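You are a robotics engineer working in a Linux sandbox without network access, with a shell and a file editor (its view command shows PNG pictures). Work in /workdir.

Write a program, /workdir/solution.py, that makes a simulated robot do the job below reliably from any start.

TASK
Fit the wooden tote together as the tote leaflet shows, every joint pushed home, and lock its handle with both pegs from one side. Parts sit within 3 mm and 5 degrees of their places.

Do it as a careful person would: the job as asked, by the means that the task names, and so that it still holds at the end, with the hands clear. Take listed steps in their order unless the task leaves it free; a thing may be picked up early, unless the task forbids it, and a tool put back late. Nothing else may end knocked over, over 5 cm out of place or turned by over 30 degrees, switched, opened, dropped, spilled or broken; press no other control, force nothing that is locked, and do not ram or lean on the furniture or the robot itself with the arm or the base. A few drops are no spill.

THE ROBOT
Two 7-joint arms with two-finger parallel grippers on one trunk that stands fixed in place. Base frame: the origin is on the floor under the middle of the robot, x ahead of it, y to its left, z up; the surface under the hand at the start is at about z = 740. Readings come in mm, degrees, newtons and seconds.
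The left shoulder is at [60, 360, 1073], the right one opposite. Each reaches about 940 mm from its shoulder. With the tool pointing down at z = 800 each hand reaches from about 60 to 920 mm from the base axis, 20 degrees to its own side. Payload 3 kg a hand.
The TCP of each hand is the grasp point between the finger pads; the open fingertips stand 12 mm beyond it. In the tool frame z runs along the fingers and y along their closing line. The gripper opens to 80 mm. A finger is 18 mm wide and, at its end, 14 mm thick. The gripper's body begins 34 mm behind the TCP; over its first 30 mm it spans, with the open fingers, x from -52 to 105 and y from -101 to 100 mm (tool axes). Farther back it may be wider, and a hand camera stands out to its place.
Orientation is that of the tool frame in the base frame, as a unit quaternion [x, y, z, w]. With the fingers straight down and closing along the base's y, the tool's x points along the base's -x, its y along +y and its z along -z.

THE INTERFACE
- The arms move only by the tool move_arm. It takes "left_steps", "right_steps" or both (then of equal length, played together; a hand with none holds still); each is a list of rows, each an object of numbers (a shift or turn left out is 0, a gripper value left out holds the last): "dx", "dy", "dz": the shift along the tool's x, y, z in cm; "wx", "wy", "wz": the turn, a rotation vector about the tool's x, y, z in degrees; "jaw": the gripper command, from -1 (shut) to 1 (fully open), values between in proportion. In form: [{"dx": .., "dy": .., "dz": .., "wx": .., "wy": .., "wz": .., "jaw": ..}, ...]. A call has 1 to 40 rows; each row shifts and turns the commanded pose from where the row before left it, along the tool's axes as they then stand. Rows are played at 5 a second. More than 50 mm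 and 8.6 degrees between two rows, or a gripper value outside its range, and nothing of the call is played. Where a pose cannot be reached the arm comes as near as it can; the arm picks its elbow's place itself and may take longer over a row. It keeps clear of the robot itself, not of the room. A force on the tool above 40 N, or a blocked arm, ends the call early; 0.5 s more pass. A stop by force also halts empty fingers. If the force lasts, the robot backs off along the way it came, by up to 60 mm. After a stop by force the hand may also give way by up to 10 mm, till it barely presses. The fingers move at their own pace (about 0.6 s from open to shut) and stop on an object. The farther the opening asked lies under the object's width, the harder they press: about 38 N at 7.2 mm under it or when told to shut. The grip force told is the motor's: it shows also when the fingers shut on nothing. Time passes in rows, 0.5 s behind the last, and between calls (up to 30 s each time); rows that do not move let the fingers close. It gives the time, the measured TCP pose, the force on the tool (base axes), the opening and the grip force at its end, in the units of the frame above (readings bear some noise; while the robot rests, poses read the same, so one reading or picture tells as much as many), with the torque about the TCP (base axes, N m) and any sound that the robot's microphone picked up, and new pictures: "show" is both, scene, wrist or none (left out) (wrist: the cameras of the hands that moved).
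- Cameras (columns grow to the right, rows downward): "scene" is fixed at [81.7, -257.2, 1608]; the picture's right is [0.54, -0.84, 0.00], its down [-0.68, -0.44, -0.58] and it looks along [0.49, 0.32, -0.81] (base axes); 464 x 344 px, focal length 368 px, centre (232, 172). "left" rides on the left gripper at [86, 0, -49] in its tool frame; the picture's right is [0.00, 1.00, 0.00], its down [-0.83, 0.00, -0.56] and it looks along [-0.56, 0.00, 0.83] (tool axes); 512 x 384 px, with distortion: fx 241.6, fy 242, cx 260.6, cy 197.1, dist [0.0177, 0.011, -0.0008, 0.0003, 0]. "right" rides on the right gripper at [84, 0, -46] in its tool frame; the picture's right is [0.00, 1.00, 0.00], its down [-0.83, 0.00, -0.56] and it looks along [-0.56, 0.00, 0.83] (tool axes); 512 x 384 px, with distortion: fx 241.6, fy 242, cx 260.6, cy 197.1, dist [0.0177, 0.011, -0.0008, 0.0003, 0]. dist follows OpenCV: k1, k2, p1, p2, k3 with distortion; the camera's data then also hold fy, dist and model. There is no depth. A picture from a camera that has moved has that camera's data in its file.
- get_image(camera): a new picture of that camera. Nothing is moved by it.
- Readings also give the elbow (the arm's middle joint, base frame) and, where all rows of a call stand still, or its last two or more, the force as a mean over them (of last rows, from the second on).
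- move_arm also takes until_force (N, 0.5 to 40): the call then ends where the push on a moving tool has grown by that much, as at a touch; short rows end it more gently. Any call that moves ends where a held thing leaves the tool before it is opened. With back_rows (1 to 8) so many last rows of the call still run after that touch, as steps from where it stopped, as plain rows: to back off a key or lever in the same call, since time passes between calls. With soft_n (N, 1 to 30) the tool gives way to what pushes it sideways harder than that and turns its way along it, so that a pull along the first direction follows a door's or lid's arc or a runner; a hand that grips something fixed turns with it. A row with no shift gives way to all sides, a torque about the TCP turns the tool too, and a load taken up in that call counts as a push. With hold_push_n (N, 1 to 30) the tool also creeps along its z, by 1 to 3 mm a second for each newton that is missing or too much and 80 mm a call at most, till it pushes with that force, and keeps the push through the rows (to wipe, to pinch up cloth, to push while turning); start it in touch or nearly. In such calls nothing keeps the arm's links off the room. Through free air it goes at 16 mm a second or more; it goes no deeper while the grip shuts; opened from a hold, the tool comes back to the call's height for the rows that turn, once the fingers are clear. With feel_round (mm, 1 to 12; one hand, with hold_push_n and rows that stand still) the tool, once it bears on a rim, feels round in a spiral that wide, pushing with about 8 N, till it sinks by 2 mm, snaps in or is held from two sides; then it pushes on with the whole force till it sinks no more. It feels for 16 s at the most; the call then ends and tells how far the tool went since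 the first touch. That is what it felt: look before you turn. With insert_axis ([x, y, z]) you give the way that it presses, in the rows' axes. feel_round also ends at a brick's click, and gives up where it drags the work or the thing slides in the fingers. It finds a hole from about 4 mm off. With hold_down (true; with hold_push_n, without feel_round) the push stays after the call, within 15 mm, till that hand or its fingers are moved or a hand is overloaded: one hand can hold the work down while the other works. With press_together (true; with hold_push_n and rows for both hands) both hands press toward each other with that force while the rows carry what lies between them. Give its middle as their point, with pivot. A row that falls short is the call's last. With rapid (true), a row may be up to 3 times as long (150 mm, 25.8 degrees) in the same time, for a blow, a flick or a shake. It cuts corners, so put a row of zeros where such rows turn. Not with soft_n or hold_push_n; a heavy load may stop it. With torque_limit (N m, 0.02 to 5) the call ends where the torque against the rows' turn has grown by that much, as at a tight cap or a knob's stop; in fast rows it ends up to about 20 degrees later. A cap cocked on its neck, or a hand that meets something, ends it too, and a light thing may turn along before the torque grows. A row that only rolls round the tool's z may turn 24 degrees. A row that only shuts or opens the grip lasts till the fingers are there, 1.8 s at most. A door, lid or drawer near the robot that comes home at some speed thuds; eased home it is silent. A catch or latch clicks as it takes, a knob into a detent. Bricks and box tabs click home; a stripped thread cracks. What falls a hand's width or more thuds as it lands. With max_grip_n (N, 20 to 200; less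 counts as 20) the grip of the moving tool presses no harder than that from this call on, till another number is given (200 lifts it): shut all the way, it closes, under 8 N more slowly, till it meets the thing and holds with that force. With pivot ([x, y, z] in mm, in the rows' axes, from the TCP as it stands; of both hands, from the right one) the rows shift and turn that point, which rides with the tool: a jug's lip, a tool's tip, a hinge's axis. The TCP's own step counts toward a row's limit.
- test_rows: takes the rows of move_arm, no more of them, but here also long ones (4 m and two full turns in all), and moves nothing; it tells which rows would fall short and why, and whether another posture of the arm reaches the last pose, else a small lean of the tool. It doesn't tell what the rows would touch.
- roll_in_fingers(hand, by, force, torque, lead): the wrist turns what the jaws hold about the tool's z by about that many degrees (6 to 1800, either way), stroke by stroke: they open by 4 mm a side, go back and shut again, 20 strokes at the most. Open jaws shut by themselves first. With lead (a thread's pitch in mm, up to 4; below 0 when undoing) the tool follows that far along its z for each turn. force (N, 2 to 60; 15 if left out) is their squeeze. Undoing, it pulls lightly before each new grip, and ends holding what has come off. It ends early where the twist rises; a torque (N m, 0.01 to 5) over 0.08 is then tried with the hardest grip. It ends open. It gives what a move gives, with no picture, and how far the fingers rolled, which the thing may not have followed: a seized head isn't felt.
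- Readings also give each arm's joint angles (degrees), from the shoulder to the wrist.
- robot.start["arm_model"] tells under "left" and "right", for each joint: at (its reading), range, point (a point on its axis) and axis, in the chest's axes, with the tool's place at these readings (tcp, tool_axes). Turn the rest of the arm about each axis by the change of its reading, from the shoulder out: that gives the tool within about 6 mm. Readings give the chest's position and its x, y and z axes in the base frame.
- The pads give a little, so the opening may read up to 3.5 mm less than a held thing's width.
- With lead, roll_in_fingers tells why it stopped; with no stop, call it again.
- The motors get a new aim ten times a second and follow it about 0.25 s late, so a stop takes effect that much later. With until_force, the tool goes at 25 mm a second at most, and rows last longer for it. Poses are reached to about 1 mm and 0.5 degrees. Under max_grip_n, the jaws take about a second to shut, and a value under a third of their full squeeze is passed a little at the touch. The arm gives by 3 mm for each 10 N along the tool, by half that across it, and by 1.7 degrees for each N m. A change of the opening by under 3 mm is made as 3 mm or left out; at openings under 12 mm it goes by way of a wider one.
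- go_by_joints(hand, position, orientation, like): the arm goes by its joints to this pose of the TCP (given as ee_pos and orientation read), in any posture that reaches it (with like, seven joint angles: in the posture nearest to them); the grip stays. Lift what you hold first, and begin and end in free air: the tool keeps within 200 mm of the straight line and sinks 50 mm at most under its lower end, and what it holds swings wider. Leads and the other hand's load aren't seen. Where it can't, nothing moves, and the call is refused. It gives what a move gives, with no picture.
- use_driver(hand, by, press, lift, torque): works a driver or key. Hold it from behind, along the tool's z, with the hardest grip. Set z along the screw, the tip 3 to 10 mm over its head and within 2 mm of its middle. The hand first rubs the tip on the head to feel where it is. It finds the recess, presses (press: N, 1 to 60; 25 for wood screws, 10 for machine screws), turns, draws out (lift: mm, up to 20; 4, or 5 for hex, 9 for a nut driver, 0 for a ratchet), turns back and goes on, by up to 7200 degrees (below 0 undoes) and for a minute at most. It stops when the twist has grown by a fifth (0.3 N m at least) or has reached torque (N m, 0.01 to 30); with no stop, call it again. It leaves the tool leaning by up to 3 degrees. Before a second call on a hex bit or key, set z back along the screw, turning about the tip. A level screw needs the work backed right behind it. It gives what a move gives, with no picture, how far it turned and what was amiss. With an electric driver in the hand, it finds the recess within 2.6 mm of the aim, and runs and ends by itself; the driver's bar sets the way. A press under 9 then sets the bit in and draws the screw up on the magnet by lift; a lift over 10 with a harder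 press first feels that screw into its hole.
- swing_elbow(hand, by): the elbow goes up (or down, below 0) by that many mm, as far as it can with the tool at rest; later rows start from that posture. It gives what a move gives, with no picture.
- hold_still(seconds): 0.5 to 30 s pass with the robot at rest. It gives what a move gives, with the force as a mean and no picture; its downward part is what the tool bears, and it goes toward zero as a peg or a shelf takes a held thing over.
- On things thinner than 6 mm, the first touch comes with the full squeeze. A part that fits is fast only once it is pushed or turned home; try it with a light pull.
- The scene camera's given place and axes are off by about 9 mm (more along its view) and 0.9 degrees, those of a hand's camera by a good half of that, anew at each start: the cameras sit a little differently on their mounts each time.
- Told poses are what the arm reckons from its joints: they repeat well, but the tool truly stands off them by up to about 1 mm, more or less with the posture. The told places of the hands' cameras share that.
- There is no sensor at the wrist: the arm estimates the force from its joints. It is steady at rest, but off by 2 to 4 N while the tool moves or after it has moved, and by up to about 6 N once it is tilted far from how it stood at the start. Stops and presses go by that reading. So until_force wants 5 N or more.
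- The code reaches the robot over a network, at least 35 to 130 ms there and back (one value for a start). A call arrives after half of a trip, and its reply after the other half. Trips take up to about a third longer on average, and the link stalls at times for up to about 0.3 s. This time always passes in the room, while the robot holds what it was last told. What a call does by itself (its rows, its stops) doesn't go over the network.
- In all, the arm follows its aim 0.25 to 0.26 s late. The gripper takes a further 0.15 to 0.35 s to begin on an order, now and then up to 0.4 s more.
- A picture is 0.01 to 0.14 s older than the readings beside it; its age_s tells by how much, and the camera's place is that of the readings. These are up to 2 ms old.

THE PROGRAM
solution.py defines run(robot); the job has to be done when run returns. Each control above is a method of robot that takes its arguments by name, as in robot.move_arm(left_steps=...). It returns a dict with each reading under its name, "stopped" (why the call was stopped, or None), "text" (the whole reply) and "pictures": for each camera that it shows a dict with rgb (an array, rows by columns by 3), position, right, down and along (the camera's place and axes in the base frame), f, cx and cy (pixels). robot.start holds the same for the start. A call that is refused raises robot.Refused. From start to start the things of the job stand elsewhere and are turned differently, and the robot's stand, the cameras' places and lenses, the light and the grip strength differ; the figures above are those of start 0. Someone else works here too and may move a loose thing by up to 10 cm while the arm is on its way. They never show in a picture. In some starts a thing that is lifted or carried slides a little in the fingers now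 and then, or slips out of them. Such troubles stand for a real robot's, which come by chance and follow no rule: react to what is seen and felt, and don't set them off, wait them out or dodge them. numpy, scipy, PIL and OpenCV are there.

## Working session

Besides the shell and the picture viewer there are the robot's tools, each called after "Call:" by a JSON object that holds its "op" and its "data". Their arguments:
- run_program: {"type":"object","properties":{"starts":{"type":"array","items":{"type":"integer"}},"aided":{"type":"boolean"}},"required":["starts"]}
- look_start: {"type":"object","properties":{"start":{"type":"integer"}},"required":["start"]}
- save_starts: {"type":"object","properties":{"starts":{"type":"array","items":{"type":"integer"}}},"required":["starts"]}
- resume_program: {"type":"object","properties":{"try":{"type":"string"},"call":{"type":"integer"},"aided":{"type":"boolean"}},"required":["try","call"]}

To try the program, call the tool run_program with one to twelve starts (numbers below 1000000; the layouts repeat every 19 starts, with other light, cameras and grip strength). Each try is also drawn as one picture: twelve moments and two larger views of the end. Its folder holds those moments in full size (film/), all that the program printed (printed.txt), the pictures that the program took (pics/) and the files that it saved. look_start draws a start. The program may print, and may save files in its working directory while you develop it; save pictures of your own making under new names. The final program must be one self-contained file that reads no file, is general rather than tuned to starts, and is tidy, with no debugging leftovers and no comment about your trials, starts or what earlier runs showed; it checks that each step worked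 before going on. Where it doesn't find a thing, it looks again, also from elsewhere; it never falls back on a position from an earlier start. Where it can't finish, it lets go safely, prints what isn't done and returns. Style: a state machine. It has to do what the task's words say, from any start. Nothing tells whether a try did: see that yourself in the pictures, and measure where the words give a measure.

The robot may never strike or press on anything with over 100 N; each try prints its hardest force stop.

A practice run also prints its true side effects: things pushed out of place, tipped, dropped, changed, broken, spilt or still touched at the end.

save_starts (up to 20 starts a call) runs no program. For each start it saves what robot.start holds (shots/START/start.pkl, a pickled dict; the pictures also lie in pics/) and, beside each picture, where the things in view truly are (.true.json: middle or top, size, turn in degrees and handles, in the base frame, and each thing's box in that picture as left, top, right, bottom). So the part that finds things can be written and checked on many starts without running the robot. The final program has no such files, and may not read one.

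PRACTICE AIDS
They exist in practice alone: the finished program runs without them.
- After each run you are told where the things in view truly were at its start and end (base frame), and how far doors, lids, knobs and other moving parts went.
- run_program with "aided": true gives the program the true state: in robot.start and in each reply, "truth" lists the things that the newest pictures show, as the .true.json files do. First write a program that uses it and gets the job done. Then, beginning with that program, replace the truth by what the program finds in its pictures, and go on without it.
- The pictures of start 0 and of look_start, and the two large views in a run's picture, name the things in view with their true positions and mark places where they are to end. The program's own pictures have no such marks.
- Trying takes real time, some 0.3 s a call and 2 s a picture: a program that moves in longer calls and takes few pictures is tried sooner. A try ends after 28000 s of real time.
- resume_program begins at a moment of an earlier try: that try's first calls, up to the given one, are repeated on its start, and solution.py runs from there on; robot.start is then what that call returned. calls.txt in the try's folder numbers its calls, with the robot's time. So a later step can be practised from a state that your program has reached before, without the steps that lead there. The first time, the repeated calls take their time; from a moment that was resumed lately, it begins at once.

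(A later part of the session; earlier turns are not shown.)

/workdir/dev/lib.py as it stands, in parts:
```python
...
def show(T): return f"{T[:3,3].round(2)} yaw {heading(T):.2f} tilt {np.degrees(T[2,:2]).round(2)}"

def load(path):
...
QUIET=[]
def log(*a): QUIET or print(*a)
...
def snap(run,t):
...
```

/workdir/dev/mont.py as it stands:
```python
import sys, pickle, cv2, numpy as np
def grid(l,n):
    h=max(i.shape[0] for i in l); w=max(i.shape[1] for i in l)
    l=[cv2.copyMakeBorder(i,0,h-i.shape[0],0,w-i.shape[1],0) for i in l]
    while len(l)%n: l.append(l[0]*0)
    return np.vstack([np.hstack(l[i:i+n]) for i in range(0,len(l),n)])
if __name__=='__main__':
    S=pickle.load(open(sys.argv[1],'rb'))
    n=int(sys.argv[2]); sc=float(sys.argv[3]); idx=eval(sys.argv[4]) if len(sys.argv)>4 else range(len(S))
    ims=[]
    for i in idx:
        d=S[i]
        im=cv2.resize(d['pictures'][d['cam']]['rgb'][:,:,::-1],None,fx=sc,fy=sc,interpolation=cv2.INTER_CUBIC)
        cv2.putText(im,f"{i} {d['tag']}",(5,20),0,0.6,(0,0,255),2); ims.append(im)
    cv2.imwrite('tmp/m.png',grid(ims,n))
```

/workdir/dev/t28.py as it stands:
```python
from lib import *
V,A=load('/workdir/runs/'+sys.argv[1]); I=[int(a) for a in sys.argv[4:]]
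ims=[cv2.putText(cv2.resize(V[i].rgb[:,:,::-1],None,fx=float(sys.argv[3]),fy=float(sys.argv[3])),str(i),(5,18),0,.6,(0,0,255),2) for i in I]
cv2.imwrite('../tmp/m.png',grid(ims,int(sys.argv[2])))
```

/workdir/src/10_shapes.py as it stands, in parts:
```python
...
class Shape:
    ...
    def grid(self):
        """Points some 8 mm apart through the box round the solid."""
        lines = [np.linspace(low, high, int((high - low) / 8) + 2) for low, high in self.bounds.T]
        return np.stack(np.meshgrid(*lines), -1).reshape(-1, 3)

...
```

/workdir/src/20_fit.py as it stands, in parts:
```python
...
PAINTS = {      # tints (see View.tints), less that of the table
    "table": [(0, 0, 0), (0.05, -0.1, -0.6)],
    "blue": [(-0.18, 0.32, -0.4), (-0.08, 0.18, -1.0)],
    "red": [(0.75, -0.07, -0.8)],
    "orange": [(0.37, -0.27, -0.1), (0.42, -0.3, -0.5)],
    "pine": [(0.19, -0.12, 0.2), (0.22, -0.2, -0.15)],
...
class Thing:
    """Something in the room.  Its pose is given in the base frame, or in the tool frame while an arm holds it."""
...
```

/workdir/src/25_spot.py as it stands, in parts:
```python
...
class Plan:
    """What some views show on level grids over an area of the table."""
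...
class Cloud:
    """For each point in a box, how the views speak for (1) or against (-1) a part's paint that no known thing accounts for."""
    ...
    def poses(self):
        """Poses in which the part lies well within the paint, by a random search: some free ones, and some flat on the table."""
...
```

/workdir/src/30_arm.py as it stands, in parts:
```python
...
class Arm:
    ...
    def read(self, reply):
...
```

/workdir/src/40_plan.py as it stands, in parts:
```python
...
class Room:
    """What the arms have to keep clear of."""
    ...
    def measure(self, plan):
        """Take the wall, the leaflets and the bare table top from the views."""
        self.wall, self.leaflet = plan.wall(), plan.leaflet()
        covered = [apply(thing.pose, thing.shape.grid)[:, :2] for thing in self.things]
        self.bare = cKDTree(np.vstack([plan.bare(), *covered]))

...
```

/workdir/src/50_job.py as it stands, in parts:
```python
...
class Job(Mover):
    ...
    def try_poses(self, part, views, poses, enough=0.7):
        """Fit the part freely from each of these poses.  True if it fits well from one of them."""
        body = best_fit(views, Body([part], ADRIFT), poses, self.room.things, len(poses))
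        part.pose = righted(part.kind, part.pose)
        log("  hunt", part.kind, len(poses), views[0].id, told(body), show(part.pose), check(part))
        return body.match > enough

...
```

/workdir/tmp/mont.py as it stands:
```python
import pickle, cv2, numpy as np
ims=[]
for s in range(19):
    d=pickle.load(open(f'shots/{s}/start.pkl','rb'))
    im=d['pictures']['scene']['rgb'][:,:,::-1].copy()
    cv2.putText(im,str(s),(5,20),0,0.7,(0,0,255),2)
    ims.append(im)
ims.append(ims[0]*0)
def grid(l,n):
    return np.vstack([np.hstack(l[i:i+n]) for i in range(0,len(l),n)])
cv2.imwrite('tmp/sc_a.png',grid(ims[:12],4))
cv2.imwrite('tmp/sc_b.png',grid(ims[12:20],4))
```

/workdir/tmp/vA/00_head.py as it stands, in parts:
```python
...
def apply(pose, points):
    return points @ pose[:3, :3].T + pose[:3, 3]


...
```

```bash
cd /workdir/dev && python t28.py 055_start122 3 1.0 57 58 59 72 73 74; cat lib.py
```

```text
import glob, pickle, sys, time
exec(''.join(open(f).read() for f in sorted(glob.glob('/workdir/src/*.py'))))
from mont import grid
np.set_printoptions(precision=2,suppress=True,linewidth=200)
_A=np.radians(34.23)
M0=np.eye(4); M0[:3,:3]=np.array([[0,1,0],[-np.cos(_A),0,-np.sin(_A)],[-np.sin(_A),0,np.cos(_A)]]).T; M0[:3,3]=86,0,-49.3
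class FakeArm:
    def __init__(s,name): s.name=name; s.mount=M0.copy(); s.told_mount=M0.copy(); s.pose=np.eye(4); s.load=None; s.table_tint=np.array([-0.06,-0.12,5.0])
def oldviews(path,arms):
    out=[]
    for d in pickle.load(open(path,'rb')):
        if 'tcp' not in d: out.append(None); continue
        p=d['pictures'][d['cam']]; u,_,vt=np.linalg.svd(np.array([p['right'],p['down'],p['along']]).T)
        T=np.eye(4); T[:3,:3]=u@vt@M0[:3,:3].T; T[:3,3]=d['tcp'][0]
        gap=d['last'][d['cam']+'_finger_gap'] if 'last' in d else 80
        v=View(arms[d['cam']],p,T,gap); v.d=d; out.append(v)
    return out
def draw(view,things,k=2,others=None,label=None):
    im=cv2.resize(view.rgb[:,:,::-1],None,fx=k,fy=k,interpolation=cv2.INTER_CUBIC)
    tones=view.light
    for t in things:
        P,W=visible_edges(view,t,list(things)+list(others or []))
        if not len(P): continue
        T=t.place(view); uv=view.project(apply(T,P))[0]; al=view.project(apply(T,P+W))[0]-uv
        off,c=find_edges(tones,uv,unit(al)[:,::-1]*(-1,1),2)
        for p,o,cc in zip(uv,off,c):
            col=(0,255,0) if abs(o)<0.6 and cc>3 else ((255,255,0) if cc<=3 else (255,0,255))
            cv2.circle(im,tuple((((p+.5)*k-.5)*16).astype(int)),14 if k>1 else 8,col,-1,cv2.LINE_AA,4)
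    if label: cv2.putText(im,label,(5,18),0,0.55,(0,0,255),2)
    return im
def rect(v,T,w,h,k=6,plane='xz',gain=1.0):
    from v0 import ticks
    a,b=np.meshgrid(np.arange(-w*k,w*k+1)/k,np.arange(h[1]*k,h[0]*k-1,-1)/k)
    P=np.zeros((a.size,3)); P[:,'xyz'.index(plane[0])]=a.ravel(); P[:,'xyz'.index(plane[1])]=b.ravel()
    uv=v.pixels(apply(inv(v.camera)@T,P)).reshape(*a.shape,2).astype(np.float32)
    return ticks(cv2.remap(v.rgb[:,:,::-1].copy(),uv[...,0],uv[...,1],cv2.INTER_CUBIC),w,h,k,gain)
def at(x,y,z,yaw): return shift(x,y,z)@turn(Z,yaw)
def show(T): return f"{T[:3,3].round(2)} yaw {heading(T):.2f} tilt {np.degrees(T[2,:2]).round(2)}"

def load(path):
    D=pickle.load(open(path+'/views.pkl','rb')); arms={}; V=[]
    for d in D:
        if d['hand'] not in arms:
            a=arms[d['hand']]=FakeArm(d['hand']); a.hand=d['hand']; a.told_mount=d['told']; a.mount=d['told'].copy()
        if d['picture']['rgb'].ndim<3: d['picture']['rgb']=cv2.imdecode(d['picture']['rgb'],1)
        v=View(arms[d['hand']],d['picture'],d['tool'],d['gap']); v.d=d; V.append(v)
    for a in arms.values(): balance(a,V[:8])
    return V,arms
def sheet(V,n=4,k=1.0,path='/workdir/tmp/m.png'):
    ims=[]
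    for i,v in enumerate(V):
        im=cv2.resize(v.rgb[:,:,::-1],None,fx=k,fy=k,interpolation=cv2.INTER_AREA if k<1 else cv2.INTER_CUBIC); cv2.putText(im,str(i),(5,18),0,.6,(0,0,255),2); ims.append(im)
    cv2.imwrite(path,grid(ims,n))
def ortho(V,z=740,xs=(250,1200),ys=(-600,950),res=2.5):
    gx,gy=np.meshgrid(np.arange(xs[1],xs[0],-res),np.arange(ys[1],ys[0],-res),indexing='ij')
    P=np.c_[gx.ravel(),gy.ravel(),np.full(gx.size,z)]
    out=np.zeros((gx.size,3),np.uint8); best=np.full(gx.size,-1.)
    for v in V:
        uv,ok=v.project(P); q=unit(v.camera[:3,3]-P)[:,2]*ok
        m=ok&(q>best); best[m]=q[m]; i=uv[m].round().astype(int); out[m]=v.rgb[i[:,1],i[:,0],::-1]
    im=out.reshape(*gx.shape,3).copy()
    for x in range(300,1200,100): cv2.putText(im,str(x),(0,int((xs[1]-x)/res)+4),0,.35,(0,255,255),1); cv2.line(im,(28,int((xs[1]-x)/res)),(im.shape[1],int((xs[1]-x)/res)),(0,160,160),1) if x%200==0 else 0
    for y in range(-400,1000,200): cv2.putText(im,str(y),(int((ys[1]-y)/res)-10,im.shape[0]-4),0,.35,(0,255,255),1); cv2.line(im,(int((ys[1]-y)/res),0),(int((ys[1]-y)/res),im.shape[0]-15),(0,160,160),1)
    return im
import json
def truth(s):
    out={}
    for f in glob.glob(f'/workdir/shots/{s%19}/pics/*.true.json'):
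        for t in json.load(open(f))['things']: out[(t['name'],tuple(t['centre']))]=t
    return list(out.values())
def true_scene(s):
    """Room built from the saved truth and survey fits."""
    T=truth(s); th=[]; g=lambda n:[t for t in T if t['name']==n]
    for n,k,z in (('tote floor','floor',758),('tote end','end',760),('tote side','side',760),('tote divider','divider',760),('tote lid','lid',746),('tote handle','handle',755)):
        for t in g(n): th.append(Thing(k,at(*t['centre'][:2],z,t['yaw']+(90 if k=='lid' else 0))))
    for t in g('locking peg'): th.append(Thing('peg',at(*t['centre'][:2],760,t['yaw']-90)@shift(-24)))
    of=lambda k:[t for t in th if t.kind==k]
    d=max(of('divider'),key=lambda t:t.pose[1,3]); th.append(Thing('long stand',d.pose@shift(0,27,-20)))
    d=of('side'); T0=d[0].pose.copy(); T0[:3,3]=(d[0].pose[:3,3]+d[1].pose[:3,3])/2; th.append(Thing('short stand',T0@shift(z=-20)))
    d=of('peg'); T0=d[0].pose.copy(); T0[:3,3]=(d[0].pose[:3,3]+d[1].pose[:3,3])/2; th.append(Thing('peg rest',T0@shift(27,0,-20)))
    w=max((t['centre'] for t in g('wing nut')),key=lambda c:c[1])
    r=Room(th); r.wall,r.leaflet=w[1]+1030,w[0]+288
    r.bare=cKDTree(np.stack(np.meshgrid(np.arange(340,r.leaflet,4),np.arange(-300,r.wall,4)),-1).reshape(-1,2)); return r
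def fake_arms():
    st=pickle.load(open('/workdir/shots/0/start.pkl','rb')); A=[]
    for h in HANDS:
        a=FakeArm(h); a.hand=h; a.side=1 if h=='left' else -1; a.chain=Chain(st,h); A.append(a)
    return A
QUIET=[]
def log(*a): QUIET or print(*a)
def told(b): return f"m {b.match:.2f}/{b.count} {(untwist(inv(b.first)@b.frame)*[1,1,1,57,57,57]).round(1)}"
def check(t): return ''
def snap(run,t):
    S=pickle.load(open(f'/workdir/runs/{run}/snap.pkl','rb')); S=S[min(S,key=lambda u:abs(u-t))]
    memo=pickle.loads(S['memo']); O={f'@{i}':object.__new__(globals()[c]) for i,(c,_) in memo.items()}
    def dec(x):
        if isinstance(x,str): return O.get(x,x)
        if type(x) is tuple and len(x)==2 and isinstance(x[0],str) and x[0]=='tree': return cKDTree(x[1])
        if type(x) in (list,tuple): return type(x)(dec(y) for y in x)
        return {k:dec(v) for k,v in x.items()} if isinstance(x,dict) else x
    for i,(c,d) in memo.items():
        o=O[f'@{i}']; vars(o).update(dec(d))
        if c=='Thing': o.shape=SHAPES[o.kind]
    J=O[S['root']]; J.room.failed=collections.Counter(); return J
```

View /workdir/tmp/m.png

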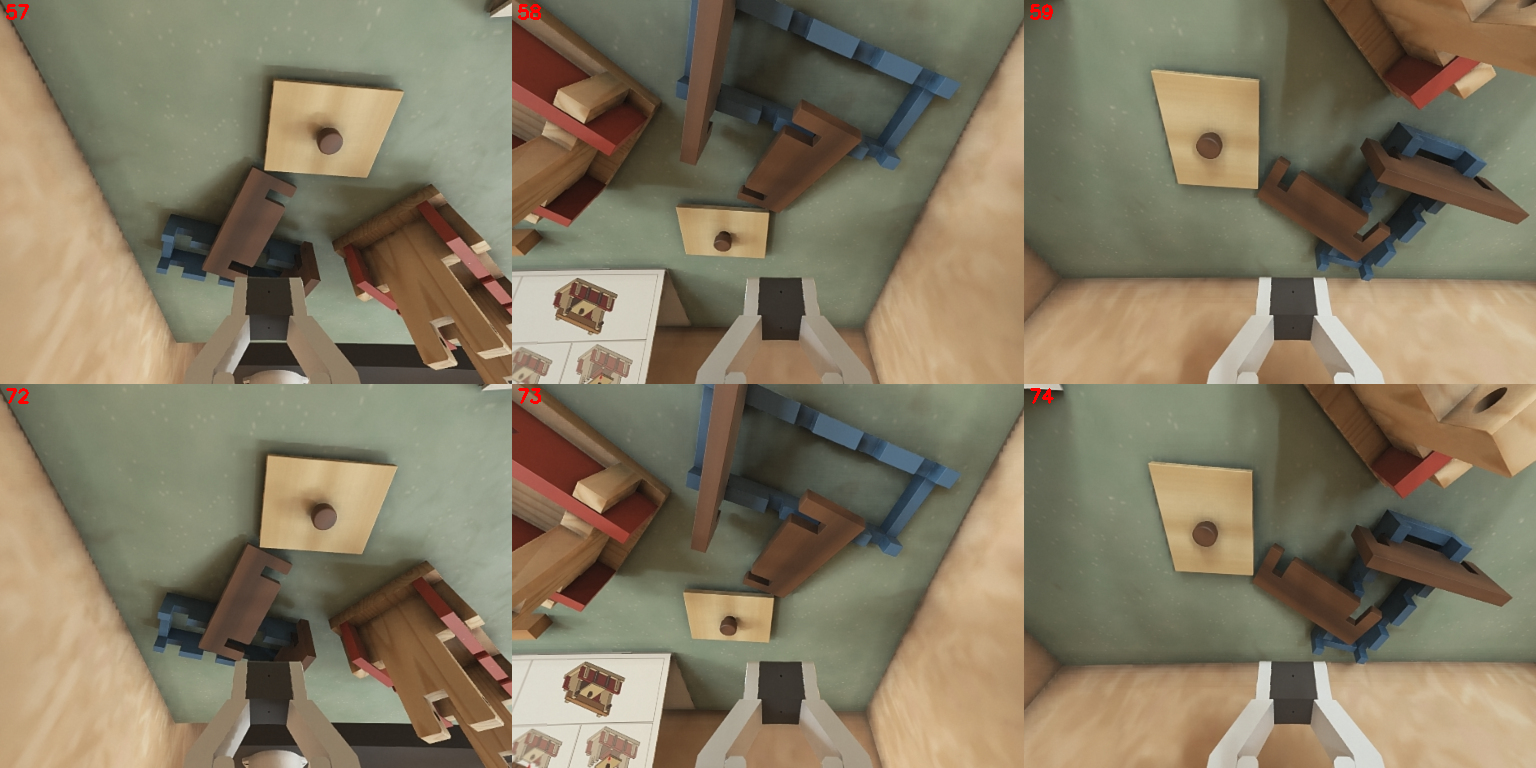

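```bash
cd /workdir && cat src/20_fit.py; cat src/00_head.py | sed -n 1,30p
```

```text
# ---------------------------------------------------------------- pictures and fitting

def finger_blocks(gap):
    """The two fingers in the tool frame."""
    parts = [(-9, 9, 0, 14, -8, 12), (-10, 10, 6, 22, -20, -4), (-11, 11, 0, 27, -36, -20)]
    return [block(x0, x1, *sorted((side * (gap / 2 + y0), side * (gap / 2 + y1))), z0, z1)
            for side in (-1, 1) for x0, x1, y0, y1, z0, z1 in parts]


PAINTS = {      # tints (see View.tints), less that of the table
    "table": [(0, 0, 0), (0.05, -0.1, -0.6)],
    "blue": [(-0.18, 0.32, -0.4), (-0.08, 0.18, -1.0)],
    "red": [(0.75, -0.07, -0.8)],
    "orange": [(0.37, -0.27, -0.1), (0.42, -0.3, -0.5)],
    "pine": [(0.19, -0.12, 0.2), (0.22, -0.2, -0.15)],
    "brown": [(0.33, -0.08, -0.7), (0.3, -0.12, -1.2)],
    "white": [(0.07, 0.1, 0.3)],
}
GAMMA = 1.9


def tone(light):
    """Light on a scale in which edges in the shade stand out as well."""
    return 16 * light ** (0.5 / GAMMA)


class View:
    """A picture of a hand camera, with the tool's pose and opening at that moment."""

    def __init__(self, arm, picture, tool, gap):
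        self.arm, self.tool, self.rgb = arm, tool, picture["rgb"]
        self.focal = np.array([picture["f"], picture.get("fy", picture["f"])])
        self.centre = np.array([picture["cx"], picture["cy"]]) - 0.5
        self.lens = np.array(picture.get("dist", np.zeros(5)), float)
        self.size, self.load = np.array(self.rgb.shape[1::-1]), arm.load
        self.fingers = np.array(finger_blocks(gap)) + np.array([[-1.5], [1.5]])

    def light(self):
        """The picture in linear light, where a blurred edge lies midway between its sides."""
        return cv2.GaussianBlur((self.rgb.astype(np.float32) + 4) ** GAMMA, (0, 0), 0.6)

    def tints(self):
        """For each pixel: log red/green, log blue/green and log green."""
        red, green, blue = cv2.split(np.log(cv2.blur(self.rgb, (2, 2)).astype(np.float32) + 4))
        return np.dstack([red - green, blue - green, green])

    def paints(self):
        """For each pixel, the number of the nearest of PAINTS."""
        tint, weights = self.tints() - np.float32(self.arm.table_tint), np.float32([1, 1, 0.04])
        return np.argmin([np.min([(tint - np.float32(shade)) ** 2 @ weights for shade in shades], 0) for shades in PAINTS.values()], 0).astype(np.int8)

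    @property
    def camera(self):
        return self.tool @ self.arm.mount

    def pixels(self, local):
        """Pixels of points in the camera's frame."""
        depth = np.maximum(local[:, 2], 1e-3)
        x, y = (local[:, 0] / depth).clip(-2, 2), (local[:, 1] / depth).clip(-2, 2)
        k1, k2, p1, p2, k3 = self.lens
        r2 = x * x + y * y
        gain = 1 + r2 * (k1 + r2 * (k2 + r2 * k3))
        bent = np.stack([x * gain + 2 * p1 * x * y + p2 * (r2 + 2 * x * x), y * gain + p1 * (r2 + 2 * y * y) + 2 * p2 * x * y], 1)
        return bent * self.focal + self.centre

    def project(self, points):
        """Pixels of points in the base frame, and which of them the picture holds clear of the fingers."""
        local = apply(inv(self.camera), points)
        pixels = self.pixels(local)
        shown = (local[:, 2] > 15) & (pixels > 3).all(1) & (pixels < self.size - 4).all(1)
        low = np.nonzero(shown & (pixels[:, 1] > 0.65 * self.size[1]))[0]
        eye = self.arm.mount[:3, 3]
        shown[low] = ~crosses(self.fingers, eye, apply(inv(self.tool), points[low]) - eye + 1e-6)
        return pixels, shown


def balance(arm, views):
    """Learn from some wide views which tint the table has in that arm's camera."""
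    spots, tints = np.stack(np.meshgrid(range(380, 800, 6), range(-300, 500, 6), TABLE), -1).reshape(-1, 3), [arm.table_tint]
    for view in views:
        if view.arm is arm:
            pixels, shown = view.project(spots)
            columns, rows = np.rint(pixels[shown]).astype(int).T
            tints.append(view.tints()[rows, columns])
    tints = np.vstack(tints)
    strays = np.linalg.norm((tints - np.median(tints, 0))[:, :2], axis=1)
    arm.table_tint = np.median(tints[strays <= np.median(strays)], 0)


class Thing:
    """Something in the room.  Its pose is given in the base frame, or in the tool frame while an arm holds it."""

    def __init__(self, kind, pose, shape=None):
        self.kind, self.shape, self.pose, self.holder = kind, shape or SHAPES[kind], pose, None

    def place(self, view=None):
        """The pose in the base frame, now or in that view."""
        if self.holder is None:
            return self.pose
        return (view.tool if view and view.arm is self.holder else self.holder.pose) @ self.pose

    def hides(self, view, points, slack):
        back = inv(self.place(view))
        return self.shape.hides(apply(back, view.camera[:3, 3]), apply(back, points), slack)


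def visible_edges(view, thing, others):
    """Edge points of a thing that the view shows, and their directions, in the thing's frame."""
    pose = thing.place(view)
    points, ways = thing.shape.edges(apply(inv(pose), view.camera[:3, 3]))
    world = apply(pose, points)
    shown = view.project(world)[1] & (world[:, 2] > TABLE - 4)
    for other in others:
        slack = 0.35 if other is thing else -3 if other.holder and not thing.holder else 0.9
        shown[shown] = ~other.hides(view, world[shown], slack)
    return points[shown], ways[shown]


def find_edges(light, pixels, normals, reach):
    """Offset along each normal to the likeliest edge within reach pixels, and that edge's contrast."""
    steps = np.arange(-reach - 1, reach + 1.01, 0.5)
    across = normals[:, ::-1] * (-1, 1)
    profile = 0
    for aside in (-1.5, 0, 1.5):
        at = (pixels[:, None] + steps[:, None] * normals[:, None] + aside * across[:, None]).astype(np.float32)
        profile = profile + cv2.remap(light, at[..., 0], at[..., 1], cv2.INTER_LINEAR, borderMode=cv2.BORDER_REPLICATE) / 3
    slope, contrast = [np.linalg.norm(line[:, 2:] - line[:, :-2], axis=2) for line in (profile, tone(profile))]
    peaks = (slope[:, 1:-1] >= slope[:, 2:]) & (slope[:, 1:-1] > slope[:, :-2])
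    merit = np.sqrt(contrast[:, 1:-1]) * peaks * np.exp(-(steps[2:-2] / reach) ** 2)
    best, rows = merit.argmax(1) + 1, np.arange(len(pixels))
    before, peak, after = slope[rows, best - 1], slope[rows, best], slope[rows, best + 1]
    fine = (0.5 * (before - after) / np.minimum(before - 2 * peak + after, -1e-6)).clip(-1, 1)
    return steps[best + 1] + 0.5 * fine, contrast[rows, best] * (merit.max(1) > 0)


class Body:
    """Things that move as one in a fit.  play is how far they may stray in their frame (mm, then degrees)."""

    def __init__(self, things, play, frame=None):
        self.things = things
        self.frame = things[0].pose if frame is None else frame
        self.first = self.frame
        self.seats = [inv(self.frame) @ thing.pose for thing in things]
        self.play, self.match, self.count = play, 0, 0

    def put(self, frame):
        self.frame = frame
        for thing, seat in zip(self.things, self.seats):
            thing.pose = frame @ seat


COARSE = (12, 9, 7, 5, 4, 3, 2.5, 2, 2)
WIDE = (16, 14, *COARSE)
FINE = (5, 4, 3, 2.5, 2, 2)
MOUNT_PLAY = np.array([6, 6, 12, 1, 1, 1])


def fit(views, bodies, others=(), reaches=FINE, arms=()):
    """Move the bodies, and the cameras of the given arms on their mounts, till drawn and seen edges agree.

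    Each body gets count (how many of its edge points are in view) and match (the share of them that found their edge).
    """
    solids = {*others, *[thing for body in bodies for thing in body.things]}
    size = 6 * (len(bodies) + len(arms))
    shown = {}
    for round_, reach in enumerate(reaches):
        normal, pull = np.zeros((size, size)), np.zeros(size)
        for b, body in enumerate(bodies):
            found = total = 0
            for (v, view), (t, thing) in itertools.product(enumerate(views), enumerate(body.things)):
                if round_ % 3 == 0:
                    shown[b, v, t] = visible_edges(view, thing, solids)
                points, ways = shown[b, v, t]
                if not len(points):
                    continue
                seen = inv(view.camera) @ thing.place(view)
                local = apply(seen, points)
                pixels = view.pixels(local)
                along = view.pixels(apply(seen, points + ways)) - pixels
                normals = unit(along)[:, ::-1] * (-1, 1)
                offset, contrast = find_edges(view.light, pixels, normals, reach)
                long = np.linalg.norm(along, axis=1) * local[:, 2] > 0.25 * view.focal[0]
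                weight = long * ((contrast - 2.5) / 6).clip(0, 1) / (1 + (offset / (0.22 * reach)) ** 2)
                found += (long * ((contrast - 2) / 2).clip(0, 1) * (np.abs(offset) < 1.1)).sum()
                total += long.sum()
                slope = normals * view.focal / local[:, 2:]
                slope, runs = np.c_[slope, -(slope * local[:, :2]).sum(1) / local[:, 2]], ways @ seen[:3, :3].T
                slope -= runs * (slope * runs).sum(1, keepdims=True)        # an edge tells nothing of a shift along itself
                own = slope @ (seen @ inv(body.seats[t]))[:3, :3]
                jacobian = np.zeros((len(points), size))
                jacobian[:, 6 * b:6 * b + 6] = np.c_[own, np.cross(apply(body.seats[t], points), own)]
                if view.arm in arms:
                    k = 6 * (len(bodies) + arms.index(view.arm))
                    jacobian[:, k:k + 6] = -np.c_[slope, np.cross(local, slope)]
                normal += jacobian.T @ (jacobian * weight[:, None])
                pull += jacobian.T @ (weight * offset)
            body.match, body.count = found / max(total, 1), total
        strays = [(untwist(inv(body.first) @ body.frame), body.play) for body in bodies]
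        strays += [(untwist(inv(arm.told_mount) @ arm.mount), MOUNT_PLAY) for arm in arms]
        stray, play = np.hstack([s for s, _ in strays]), np.hstack([np.r_[p[:3], np.radians(p[3:])] for _, p in strays]) + 1e-6
        step = np.linalg.solve(normal + np.diag(play ** -2), pull - stray / play ** 2).reshape(-1, 6)
        for body, move in zip(bodies, step):
            body.put(body.frame @ twist(move))
        for arm, move in zip(arms, step[len(bodies):]):
            arm.mount = arm.mount @ twist(move)


def edginess(view, body, frames, others):
    """For each of these frames of the body, how well its drawn edges lie on edges of its own paint."""
    total, count = np.zeros(len(frames)), 10
    for thing, seat in zip(body.things, body.seats):
        points, ways = visible_edges(view, thing, {*others, *body.things})
        if len(points):
            poses = inv(view.camera) @ thing.place(view) @ inv(thing.pose) @ np.array(frames) @ seat
            first, second = [view.pixels((np.c_[at, np.ones(len(at))] @ poses[:, :3].transpose(0, 2, 1)).reshape(-1, 3)) for at in (points, points + ways)]
            normals = 2 * unit(second - first)[:, ::-1] * (-1, 1)
            layers = np.dstack([tone(view.light), np.float32(view.paints == list(PAINTS).index(thing.shape.paint))])
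            one, two = [cv2.remap(layers, np.float32(at).reshape(len(frames), -1, 2), None, cv2.INTER_LINEAR, borderMode=cv2.BORDER_REPLICATE)
                        for at in (first - normals, first + normals)]
            total += (np.tanh(np.linalg.norm(one - two, axis=2) / 20) * (0.3 + np.maximum(one, two)[..., 3])).sum(1)
            count += len(points)
    return total / count


def best_fit(views, body, frames, others, tries=3, reaches=COARSE):
    """Fit the body from the likeliest few of these frames, and leave it where it fitted best."""
    fits, origin = [], body.frame
    if len(frames) > tries:
        frames = [frames[k] for k in np.argsort(-sum(edginess(view, body, frames, others) for view in views))[:tries]]
    for frame in frames:
        body.first = frame
        body.put(frame)
        fit(views, [body], others, reaches)
        fits.append((body.frame, body.match, body.count))
    few = 10 + 0.12 * max(count for _, _, count in fits)
    frame, body.match, body.count = max(fits, key=lambda found: found[1] * found[2] / (found[2] + few))
    body.put(frame)
    body.first = origin
    return body


def agreement(view, thing, others):
    """The match of a thing in one view, just as it stands."""
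    body = Body([thing], np.zeros(6))
    fit([view], [body], others, (2,))
    return body.match if body.count > 30 else 1.0


def better_fit(views, body, *search, margin=0.08):
    """Leave a fitted body where it is, unless it fits clearly better from one of some other frames."""
    frame, match = body.frame, body.match
    if best_fit(views, body, *search).match < match + margin:
        body.put(frame)
        body.match = match


def polish(views, body, others):
    """Try a body on the table a little aside and turned, and then further along its length, where only its ends tell the difference."""
    if 0.3 < body.match < 0.78:
        frames = [body.frame @ shift(0, y) @ turn(Z, yaw) for y in range(-14, 15, 2) for yaw in range(-9, 10)]
        better_fit(views, body, frames, others, 3, FINE, margin=0.02)
    if body.match > 0.4:
        frames = [body.frame @ shift(x, y) for x in range(-40, 41, 2) for y in (-2, 0, 2)]
        better_fit(views, body, frames, others, 4, FINE[2:], margin=0.02)


"""Fit the wooden tote together: ends, sides, dividers, lid, handle and two locking pegs.

Lengths are in mm.  Poses are 4 x 4 matrices.  Parts are found by fitting their drawings to the
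edges in the hand cameras' pictures; grasps are planned against those drawings.
"""
import collections
import copy
import functools
import itertools

import cv2
import numpy as np
from scipy import fft, ndimage
from scipy.spatial import cKDTree
from scipy.spatial.transform import Rotation

HANDS = ("left", "right")
TABLE = 740.0
X, Y, Z = np.eye(3)


# ---------------------------------------------------------------- poses

def shift(x=0.0, y=0.0, z=0.0):
    pose = np.eye(4)
    pose[:3, 3] = x, y, z
    return pose


def spin(vector):
```

```bash
cd /workdir/dev && cat > t51.py <<'E'
from lib import *
run='055_start122'
V,A=load('/workdir/runs/'+run); J=snap(run,322.0)
for v in V[48:60]: v.arm.mount=v.d['mount']
part=J.part; room=J.room
views=V[48:54]; near=V[57:60]
place=np.array([735,410,760.]); space=room.box()
box=(place+(1.5*part.shape.radius+10)*np.array([[-1],[1]])).clip(*space)
C=Cloud(views+near,part,room,box,part.shape.radius/28)
P=C.poses()
for p in P: print(apply(p,part.shape.bounds.mean(0)).round(0),show(p))
print(list(PAINTS))
col=np.array([(0,0,0),(0,255,0),(255,0,0),(0,0,255),(0,255,255),(0,128,255),(30,60,100),(255,255,255),(128,128,128),(255,0,255)],np.uint8)
ims=[v.rgb[:,:,::-1] for v in near]+[col[v.paints] for v in near]
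cv2.imwrite('../tmp/m.png',grid(ims,3))
E
python t51.py
```

```text
[700. 428. 778.] [698.51 408.13 798.34] yaw 152.45 tilt [21.2  34.26]
[702. 426. 779.] [701.5  407.1  800.15] yaw -27.46 tilt [-21.01 -31.81]
[702. 432. 773.] [708.34 448.07 751.12] yaw 143.36 tilt [ 10.43 -33.92]
[702. 431. 774.] [703.76 449.97 754.11] yaw 151.97 tilt [ 21.15 -33.73]
[701. 435. 770.] [708.85 449.55 746.89] yaw 141.27 tilt [  6.86 -32.17]
[700. 434. 772.] [703.85 452.18 750.64] yaw 148.77 tilt [ 15.92 -33.58]
[701. 430. 776.] [700.79 448.76 755.19] yaw -27.99 tilt [-23.58  31.42]
[701. 428. 777.] [703.39 408.09 796.02] yaw 157.84 tilt [25.12 32.92]
[698. 428. 780.] [695.69 411.49 802.17] yaw -30.51 tilt [-15.7  -31.23]
[700. 432. 775.] [697.69 453.39 756.83] yaw 159.62 tilt [ 28.16 -34.13]
[700. 433. 775.] [697.64 453.61 756.32] yaw -21.46 tilt [-27.02  33.22]
[698. 430. 778.] [704.36 446.78 757.12] yaw 144.69 tilt [ 13.01 -34.79]
[700. 434. 768.] [700.21 433.64 740.  ] yaw -38.37 tilt [0. 0.]
[701. 431. 768.] [700.92 431.39 740.  ] yaw 141.08 tilt [0. 0.]
[698. 433. 768.] [697.71 432.58 740.  ] yaw 134.37 tilt [0. 0.]
[702. 432. 746.] [684.84 409.65 746.  ] yaw 143.36 tilt [-0.  57.3]
[701. 436. 746.] [682.44 415.33 746.  ] yaw 137.35 tilt [ 0.  57.3]
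[700. 428. 746.] [686.43 404.14 746.  ] yaw 150.34 tilt [-0.  57.3]
[704. 432. 768.] [703.82 432.15 796.  ] yaw -34.94 tilt [0. 0.]
[702. 436. 768.] [702.28 436.   796.  ] yaw -41.96 tilt [0. 0.]
[703. 436. 768.] [702.62 435.79 796.  ] yaw 145.97 tilt [-0.  0.]
[706. 432. 746.] [688.37 410.79 746.  ] yaw -39.64 tilt [  0.  -57.3]
[698. 431. 746.] [678.78 410.29 746.  ] yaw -43.57 tilt [  0.  -57.3]
[702. 430. 746.] [687.22 406.88 746.  ] yaw -32.75 tilt [  0.  -57.3]
['table', 'blue', 'red', 'orange', 'pine', 'brown', 'white']
```

View /workdir/tmp/m.png

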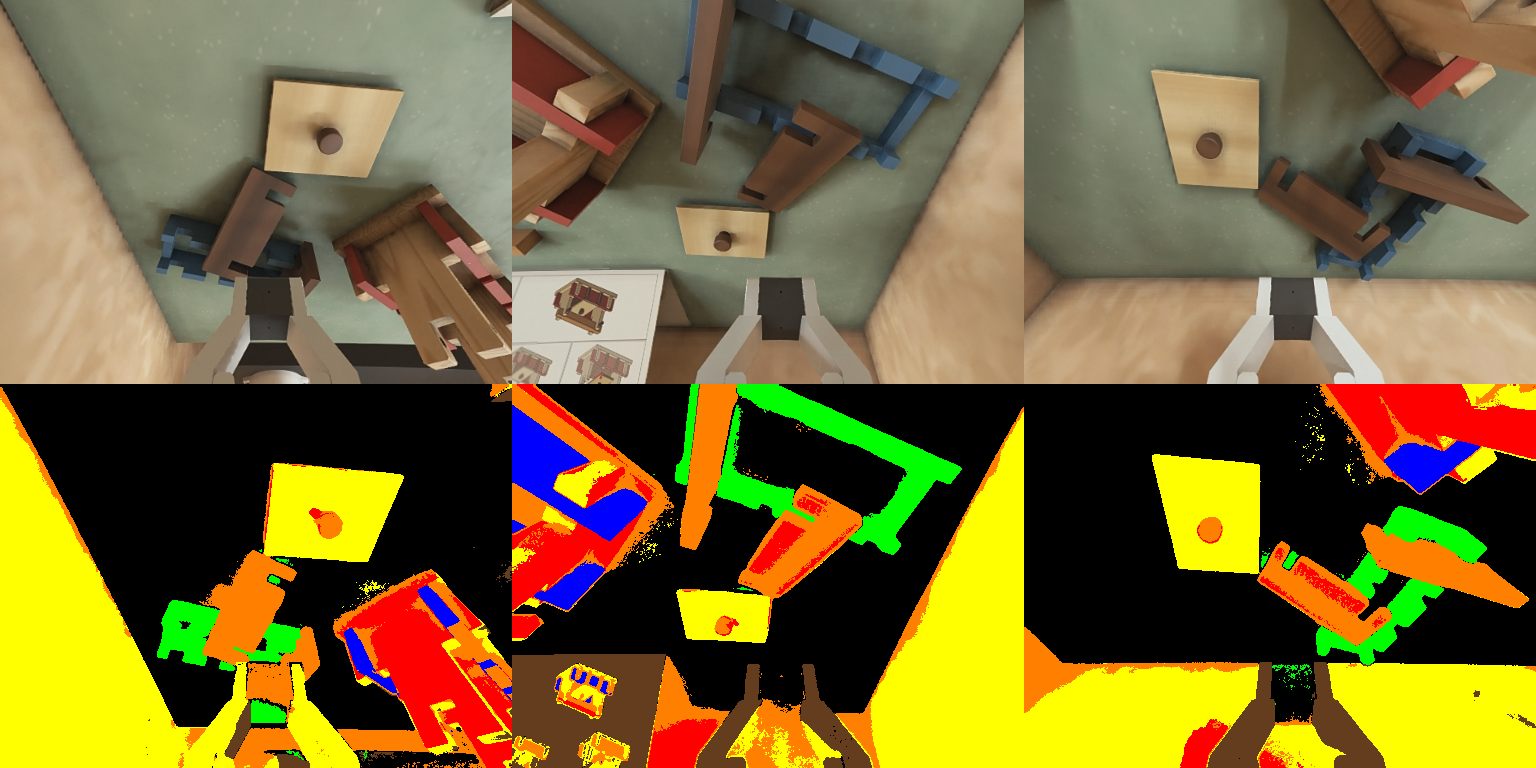

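```bash
cd /workdir && grep -l Cloud dev/*.py; grep -H -A1 '  lump' runs/0[345]*/log.txt | grep hunt | sed 's/runs.//; s/.log.txt-//; s/\[[^]]*\] \[/[/; s/yaw.*true-est//' | awk '{print}' | cut -c1-110 | grep -v 055_start122 | head -80; ls runs/*/views.pkl | wc -l; df -h . | tail -1
```

```text
dev/t27.py
dev/t51.py
045_start78  hunt peg 16 93 m 0.54/135 [560.79 259.21 781.07]  [-176.7  -73.3  107.8]
045_start78  hunt peg 16 96 m 0.54/144 [427.47 177.68 786.82]  [-33.3  15.2 101.2]
045_start78  hunt peg 16 99 m 0.36/298 [ 631.87 -285.37  761.35]  [-147.   237.3  -21.3]
045_start78  hunt peg 16 111 m 0.51/143 [414.53 197.63 782.93]  [-49.6  22.3  85.1]
045_start78  hunt peg 16 114 m 0.57/121 [539.46 286.85 777.04]  [-176.9  -67.4  105.4]
045_start78  hunt peg 16 117 m 0.38/319 [ 772.2  -354.94  760.17]  [-285.2  306.5  -19.4]
045_start78  hunt peg 16 129 m 0.49/187 [558.37 258.44 783.47]  [-170.9  -73.3  101.4]
045_start78  hunt peg 16 132 m 0.55/132 [427.13 177.07 786.36]  [-33.2  15.8 102. ]
045_start78  hunt peg 16 135 m 0.38/291 [ 698.93 -286.03  751.11]  [-208.7  240.4  -10.6]
045_start78  hunt peg 16 147 m 0.45/171 [547.94 254.23 776.34]  [-162.8  -69.4   91.3]
045_start78  hunt peg 16 150 m 0.54/146 [416.43 195.78 782.71]  [-50.2  23.7  82.9]
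045_start78  hunt peg 16 153 m 0.44/349 [ 637.79 -288.98  757.51]  [-152.9  273.2    1.2]
045_start78  hunt peg 16 162 m 0.50/165 [563.05 259.2  772.2 ]  [-172.9  -74.1  106.5]
045_start78  hunt peg 16 165 m 0.44/156 [433.43 185.63 800.1 ]  [-39.1   9.   89.2]
045_start78  hunt peg 16 168 m 0.34/358 [ 635.78 -283.87  750.18]  [-144.7  234.6   -7.4]
045_start78  hunt peg 16 180 m 0.60/106 [538.11 287.57 777.06]  [-176.9  -71.1  108.4]
045_start78  hunt peg 16 183 m 0.54/163 [418.58 194.29 777.94]  [-51.4  24.4  85.9]
045_start78  hunt peg 16 186 m 0.42/350 [ 638.02 -288.71  757.52]  [-154.4  273.1    1.7]
045_start78  hunt peg 16 198 m 0.52/136 [550.63 260.68 793.07]  [-170.5  -73.1   99.1]
045_start78  hunt peg 16 201 m 0.54/131 [426.68 178.5  785.22]  [-32.2  14.8 102.8]
045_start78  hunt peg 16 204 m 0.35/299 [ 632.23 -285.41  760.81]  [-147.2  237.4  -20.8]
045_start78  hunt peg 16 216 m 0.44/139 [545.37 263.04 792.28]  [-160.8  -75.3   98.8]
045_start78  hunt peg 16 219 m 0.56/199 [413.35 189.35 782.91]  [-52.3  21.6  81. ]
045_start78  hunt peg 16 222 m 0.34/330 [ 776.39 -288.49  754.81]  [-291.9  272.8    4.1]
045_start78  hunt peg 16 234 m 0.51/175 [557.9  256.57 786.96]  [-173.1  -71.3  100.6]
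045_start78  hunt peg 16 237 m 0.55/155 [430.73 181.33 793.82]  [-36.3  12.8  95. ]
045_start78  hunt peg 16 240 m 0.35/281 [ 632.39 -285.8   759.01]  [-147.5  235.4  -17.6]
045_start78  hunt peg 16 252 m 0.59/112 [537.61 287.71 779.79]  [-175.8  -70.8  105.9]
045_start78  hunt peg 16 255 m 0.39/216 [419.38 199.27 795.57]  [-53.9  21.   72.3]
045_start78  hunt peg 16 258 m 0.39/342 [ 637.94 -288.89  758.4 ]  [-153.6  273.3    1.7]
045_start78  hunt peg 16 267 m 0.59/169 [562.56 259.06 771.49]  [-172.9  -74.2  107.6]
045_start78  hunt peg 16 270 m 0.49/146 [428.45 177.26 787.86]  [-34.2  16.2 100.5]
045_start78  hunt peg 16 273 m 0.34/298 [ 632.09 -285.37  761.01]  [-147.4  237.6  -21.1]
046_start74  hunt lid 16 62 m 0.94/562 [697.4  203.19 746.32]  [ 0.6  0.8 -0.8]
046_start74  hunt handle 16 81 m 0.68/868 [742.53 -32.34 758.05]  [  3.5 -39.7  -5.1]
046_start74  hunt handle 16 84 m 0.59/893 [750.03 -87.01 758.91]  [-4.  15.  -5.9]
046_start74  hunt handle 16 87 m 0.38/279 [737.94  47.5  746.3 ]  [   8.1 -119.5    6.7]
046_start74  hunt handle 16 96 m 0.65/877 [744.71 -46.14 758.3 ]  [  1.3 -25.9  -5.3]
046_start74  hunt handle 16 99 m 0.62/907 [748.5  -85.44 755.62]  [-2.5 13.4 -2.6]
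046_start74  hunt handle 16 102 m 0.46/528 [ 749.27 -187.17  775.54]  [ -3.3 115.2 -22.5]
046_start74  hunt handle 16 111 m 0.66/881 [745.21 -49.91 758.14]  [  0.8 -22.1  -5.1]
046_start74  hunt handle 16 114 m 0.58/902 [747.73 -71.86 759.65]  [-1.7 -0.1 -6.7]
046_start74  hunt handle 16 117 m 0.37/824 [ 740.31 -206.44  758.31]  [  5.7 134.4  -5.3]
046_start74  hunt handle 16 126 m 0.62/878 [747.82 -68.47 758.47]  [-1.8 -3.5 -5.5]
046_start74  hunt handle 16 129 m 0.58/902 [748.78 -75.16 758.66]  [-2.8  3.2 -5.7]
046_start74  hunt handle 16 132 m 0.35/782 [ 760.91 -205.59  762.03]  [-14.9 133.6  -9. ]
047_start74  hunt handle 24 14 m 0.89/754 [745.85 -72.91 752.52]  [0.1 0.9 0.5]
050_start101  hunt lid 24 62 m 0.44/585 [770.11 180.03 768.35]  [  9.9  -1.  -22.6]
050_start101  hunt lid 24 65 m 0.39/568 [767.02 163.8  755.31]  [10.2 13.9 -9.6]
050_start101  hunt lid 24 68 m 0.27/560 [729.87 163.54 749.25]  [49.  14.2 -3.7]
050_start101  hunt lid 24 77 m 0.44/596 [760.19 176.89 749.35]  [17.5  0.5 -3.8]
050_start101  hunt lid 24 80 m 0.89/556 [778.86 177.21 746.64]  [ 0.1 -0.2 -1.1]
050_start101  hunt handle 24 98 m 0.82/895 [ 769.42 -154.58  755.2 ]  [-0.4  0.6 -0.2]
051_start108  hunt handle 24 108 m 0.84/638 [821.73 -20.98 751.99]  [-0.7 -0.   1. ]
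053_start108  hunt handle 24 24 m 0.87/771 [804.9  -19.73 753.29]  [ 0.1  0.7 -0.3]
054_start117  hunt side 24 25 m 0.90/1105 [459.79 164.3  746.34]  [-0.8 -0.4 -0.1]
055_start120  hunt lid 24 65 m 0.77/585 [684.54 176.78 746.42]  [-0.5  0.2 -0.9]
055_start125  hunt handle 24 74 m 0.94/793 [441.38 -25.49 755.48]  [ 0.6  0.5 -0.5]
131
/dev/vda        252G  7.3G   74G   9% /
```

```bash
cd /workdir && cat dev/t27.py; cat dev/x_drop.py; grep -c 'hunt' runs/0[345]*/log.txt | grep -v ':0'; grep -n 'paint\|Shape(' src/10_shapes.py | cut -c1-150
```

```text
from lib import *
run,kind,a,b=sys.argv[1],sys.argv[2],int(sys.argv[3]),int(sys.argv[4])
V,A=load('/workdir/runs/'+run); views=V[a:b]
for v in views: v.arm.mount=v.d['mount']
T=[Thing(k,p) for k,p in V[b].d['things']]
name={'peg':'locking peg'}.get(kind,'tote '+kind); tr=[np.array(x['centre']) for v in views for x in v.d['truth'] if x['name']==name]
mid=lambda t:apply(t.pose,t.shape.bounds.mean(0))
part=max((t for t in T if t.kind==kind),key=lambda t:min(np.linalg.norm(mid(t)-c) for c in tr)); known=[t for t in T if t is not part]
r=Room(T); r.measure(Plan(V[:8])); print(r.wall,r.leaflet,np.unique(tr,axis=0))
r0=Room([Thing(k,p) for k,p in V[8].d["things"]]); r0.wall,r0.leaflet=r.wall,r.leaflet; C0=Cloud(V[:8],part,r0,r.box(),5)
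t0=time.time(); C=Cloud(views,part,r,r.box(),5); print(time.time()-t0,[p for p in C.lumps(C0)])
for n,place in enumerate(list(C.lumps(C0))[:2]):
    near=V[b+3*n:b+3*n+3]
    t0=time.time(); box=(place+(1.5*part.shape.radius+10)*np.array([[-1],[1]])).clip(*r.box())
    poses=Cloud(views+near,part,r,box,part.shape.radius/28).poses(); t1=time.time()
    B=best_fit(near,Body([part],ADRIFT),poses,T,len(poses)); print(place,round(B.match,2),mid(part),show(part.pose),t1-t0,time.time()-t1)
    if len(sys.argv)>5:
        for p in poses:
            B=best_fit(near,Body([part],ADRIFT),[p],T,1); print('   ',show(p),'->',round(B.match,2),mid(part))
DROPS={}; PATIENCE=4
_bring=Job.bring
def bring(self):
    k=self.part.kind
    if DROPS.get(k,1)>0:
        DROPS[k]=DROPS.get(k,1)-1
        rng=np.random.default_rng(int(abs(self.arm.pose[0,3])*100)); f=rng.uniform(0.15,0.75); arm=self.arm
        self.park(self.other(arm)); T=self.overlook(); P=shift(*(f*(T-arm.aim)[:3,3]*(1,1,0)))@arm.aim@turn(Z,rng.uniform(-20,20))
        P=shift(z=TALLEST+45-self.outline(arm,P)[:,2].min())@P
        self.go(arm,P); log('DROP',k,show(arm.pose)); arm.jaws(arm.grip.width+14); arm.jaws(0); self.troubles=0
        raise Trouble('dropped on purpose')
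    return _bring(self)
Job.bring=bring
runs/043_start60/log.txt:3
runs/043_start64/log.txt:18
runs/044_start60/log.txt:13
runs/044_start64/log.txt:11
runs/045_start78/log.txt:57
runs/046_start71/log.txt:3
runs/046_start74/log.txt:18
runs/047_start74/log.txt:2
runs/050_start100/log.txt:1
runs/050_start101/log.txt:13
runs/050_start102/log.txt:6
runs/050_start104/log.txt:1
runs/051_start108/log.txt:6
runs/051_start114/log.txt:1
runs/051_start117/log.txt:3
runs/053_start108/log.txt:4
runs/054_start117/log.txt:3
runs/055_start120/log.txt:2
runs/055_start122/log.txt:72
runs/055_start125/log.txt:2
runs/055_start126/log.txt:1
runs/055_start127/log.txt:1
runs/055_start129/log.txt:1
48:    def __init__(self, paint, blocks=(), rods=(), rims=(), fills=(), pitch=4.0):
49:        self.paint, self.rods = paint, [(axis, np.array(foot, float), length, radius) for axis, foot, length, radius in rods]
120:    return Shape("blue", teeth + ties + both(width - 12, width, -length, length, 0, 20))
124:    "floor": Shape("pine", [block(-90.6, 90.6, -70, 70, -18, 0), *both(109.4, 130, -70, 70, -18, 0),
126:    "end": Shape("pine", [block(-25, 25, -9, 9, -17, 28), block(-70, 70, -9, 9, 0, 28), block(-43.6, 43.6, -9, 9, 0, 56),
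129:    "side": Shape("red", [block(-90.6, 90.6, -6, 6, 0, 28), block(-31.6, 31.6, -6, 6, 0, 55.1), block(-30.8, 30.8, -6, 6, 0, 56),
132:    "divider": Shape("brown", [block(-70, 70, -6, 6, 28, 56), block(-43.6, 43.6, -6, 6, 0, 56), *both(56.4, 70, -6, 6, 0, 56)]),
133:    "lid": Shape("pine", [block(-44, 44, -56, 56, 0, 7), block(-31, 31, -43, 43, -6, 7)], rods=[(2, (0, 0, 7), 8, 7), (2, (0, 0, 15), 12, 10)],
135:    "handle": Shape("orange", both(90, 130, -9, 9, -15, 15), [(0, (-86, y, z), 172, 4) for y in (-9, 9) for z in (-11, 11)],
139:    "peg": Shape("brown", rods=[(0, (-16, 0, 0), 16, 9), (0, (0, 0, 0), 61, 4)],
141:    "fork top": Shape("pine", [block(0.2, 20.6, -9, 9, 14.9, 15), block(39.4, 59.8, -9, 9, 14.9, 15)], pitch=1.5),
144:    "peg rest": Shape("blue", [block(-25, 25, -40, 40, 0, 16), block(-25, 25, -20.5, 20.5, 0, 21),
```

```bash
cd /workdir/dev && cat > t52.py <<'E'
"""hunt benchmark: t52.py [part]"""
from lib import *
import re
QUIET.append(1)
def cases():
    for f in sorted(glob.glob('/workdir/runs/0[4-9]*/log.txt')):
        L=open(f).read().split('\n'); n=0
        for i,l in enumerate(L):
            if l.startswith('  lump') and 'hunt' in L[i+1]:
                place=np.array(l[8:-1].split(),float); w=L[i+1].split(); 
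                see=[x for x in L[:i] if x.startswith('  see '+w[1])][-1].split()
                yield f.split('/')[-2],w[1],int(see[2]),int(w[3]),place,float(w[5].split('/')[0])
def each(limit=4,half=None):
    last=None; cnt=collections.Counter(); k=0
    for run,kind,b,n,place,m in cases():
        if cnt[run,kind]>=limit: continue
        if run!=last: V,A=load('/workdir/runs/'+run); last=run; r0=None
        a=b-5
        if n<=b: continue
        views,near=V[a:b+1],V[n:n+3]
        for v in views+near: v.arm.mount=v.d['mount']
        name={'peg':'locking peg'}.get(kind,'tote '+kind); tr=np.unique([x['centre'] for v in views+near for x in v.d['truth'] if x['name']==name],axis=0)
        if not len(tr): continue
        T=[Thing(k_,p) for k_,p in V[n].d['things']]; mid=lambda t:apply(t.pose,t.shape.bounds.mean(0))
        part=max((t for t in T if t.kind==kind),key=lambda t:min(np.linalg.norm(mid(t)-c) for c in tr))
        tr=[c for c in tr if all(np.linalg.norm(mid(t)-c)>8 for t in T if t is not part and t.kind==kind)]
        if not tr: continue
        c=min(tr,key=lambda c:np.linalg.norm((c-place)[:2]))
        if np.linalg.norm((c-place)[:2])>part.shape.radius*0.9: continue
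        cnt[run,kind]+=1; k+=1
        if half is not None and k%2!=half: continue
        if r0 is None: r0=Room(T); r0.measure(Plan(V[:8]))
        r=Room(T); r.wall,r.leaflet=r0.wall,r0.leaflet
        yield run,n,m,part,r,views,near,place,c
if __name__=='__main__':
    for run,n,m,part,r,views,near,place,c in each(half=int(sys.argv[1])):
        J=object.__new__(Job); J.room=r; t0=time.time(); M=[]
        box=(place+(1.5*part.shape.radius+10)*np.array([[-1],[1]])).clip(*r.box())
        globals()['log']=lambda *a:M.append(a[4])
        ok=J.try_poses(part,near,Cloud(views+near,part,r,box,part.shape.radius/28).poses())
        print(run,part.kind,n,m,'->',ok,M[-1].split('[')[0],(c-apply(part.pose,part.shape.bounds.mean(0))).round(1),round(time.time()-t0),flush=True)
E
(python t52.py 0 > ../tmp/h0.txt 2>&1 & python t52.py 1 > ../tmp/h1.txt 2>&1; wait); cat ../tmp/h0.txt ../tmp/h1.txt | sort
```

```text
    ok=J.try_poses(part,near,Cloud(views+near,part,r,box,part.shape.radius/28).poses())
    ok=J.try_poses(part,near,Cloud(views+near,part,r,box,part.shape.radius/28).poses())
  File "/workdir/dev/t52.py", line 40, in <module>
  File "/workdir/dev/t52.py", line 40, in <module>
  File "<string>", line 1616, in try_poses
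  File "<string>", line 1616, in try_poses
AttributeError: 'View' object has no attribute 'id'. Did you mean: 'd'?
AttributeError: 'View' object has no attribute 'id'. Did you mean: 'd'?
Traceback (most recent call last):
Traceback (most recent call last):
```

```bash
cd /workdir/dev && sed -i "s/v.d=d; V.append(v)/v.d=d; v.id=len(V); V.append(v)/" lib.py && (export OMP_NUM_THREADS=1 OPENBLAS_NUM_THREADS=1; python t52.py 0 > ../tmp/h0.txt 2>&1 & python t52.py 1 > ../tmp/h1.txt 2>&1; wait); cat ../tmp/h0.txt ../tmp/h1.txt | sort
```

```text
                                    ~^^^^
                                    ~^^^^
    print(run,part.kind,n,m,'->',ok,M[-1].split('[')[0],(c-apply(part.pose,part.shape.bounds.mean(0))).round(1),round(time.time()-t0),flush=True)
    print(run,part.kind,n,m,'->',ok,M[-1].split('[')[0],(c-apply(part.pose,part.shape.bounds.mean(0))).round(1),round(time.time()-t0),flush=True)
  File "/workdir/dev/t52.py", line 41, in <module>
  File "/workdir/dev/t52.py", line 41, in <module>
IndexError: list index out of range
IndexError: list index out of range
Traceback (most recent call last):
Traceback (most recent call last):
```

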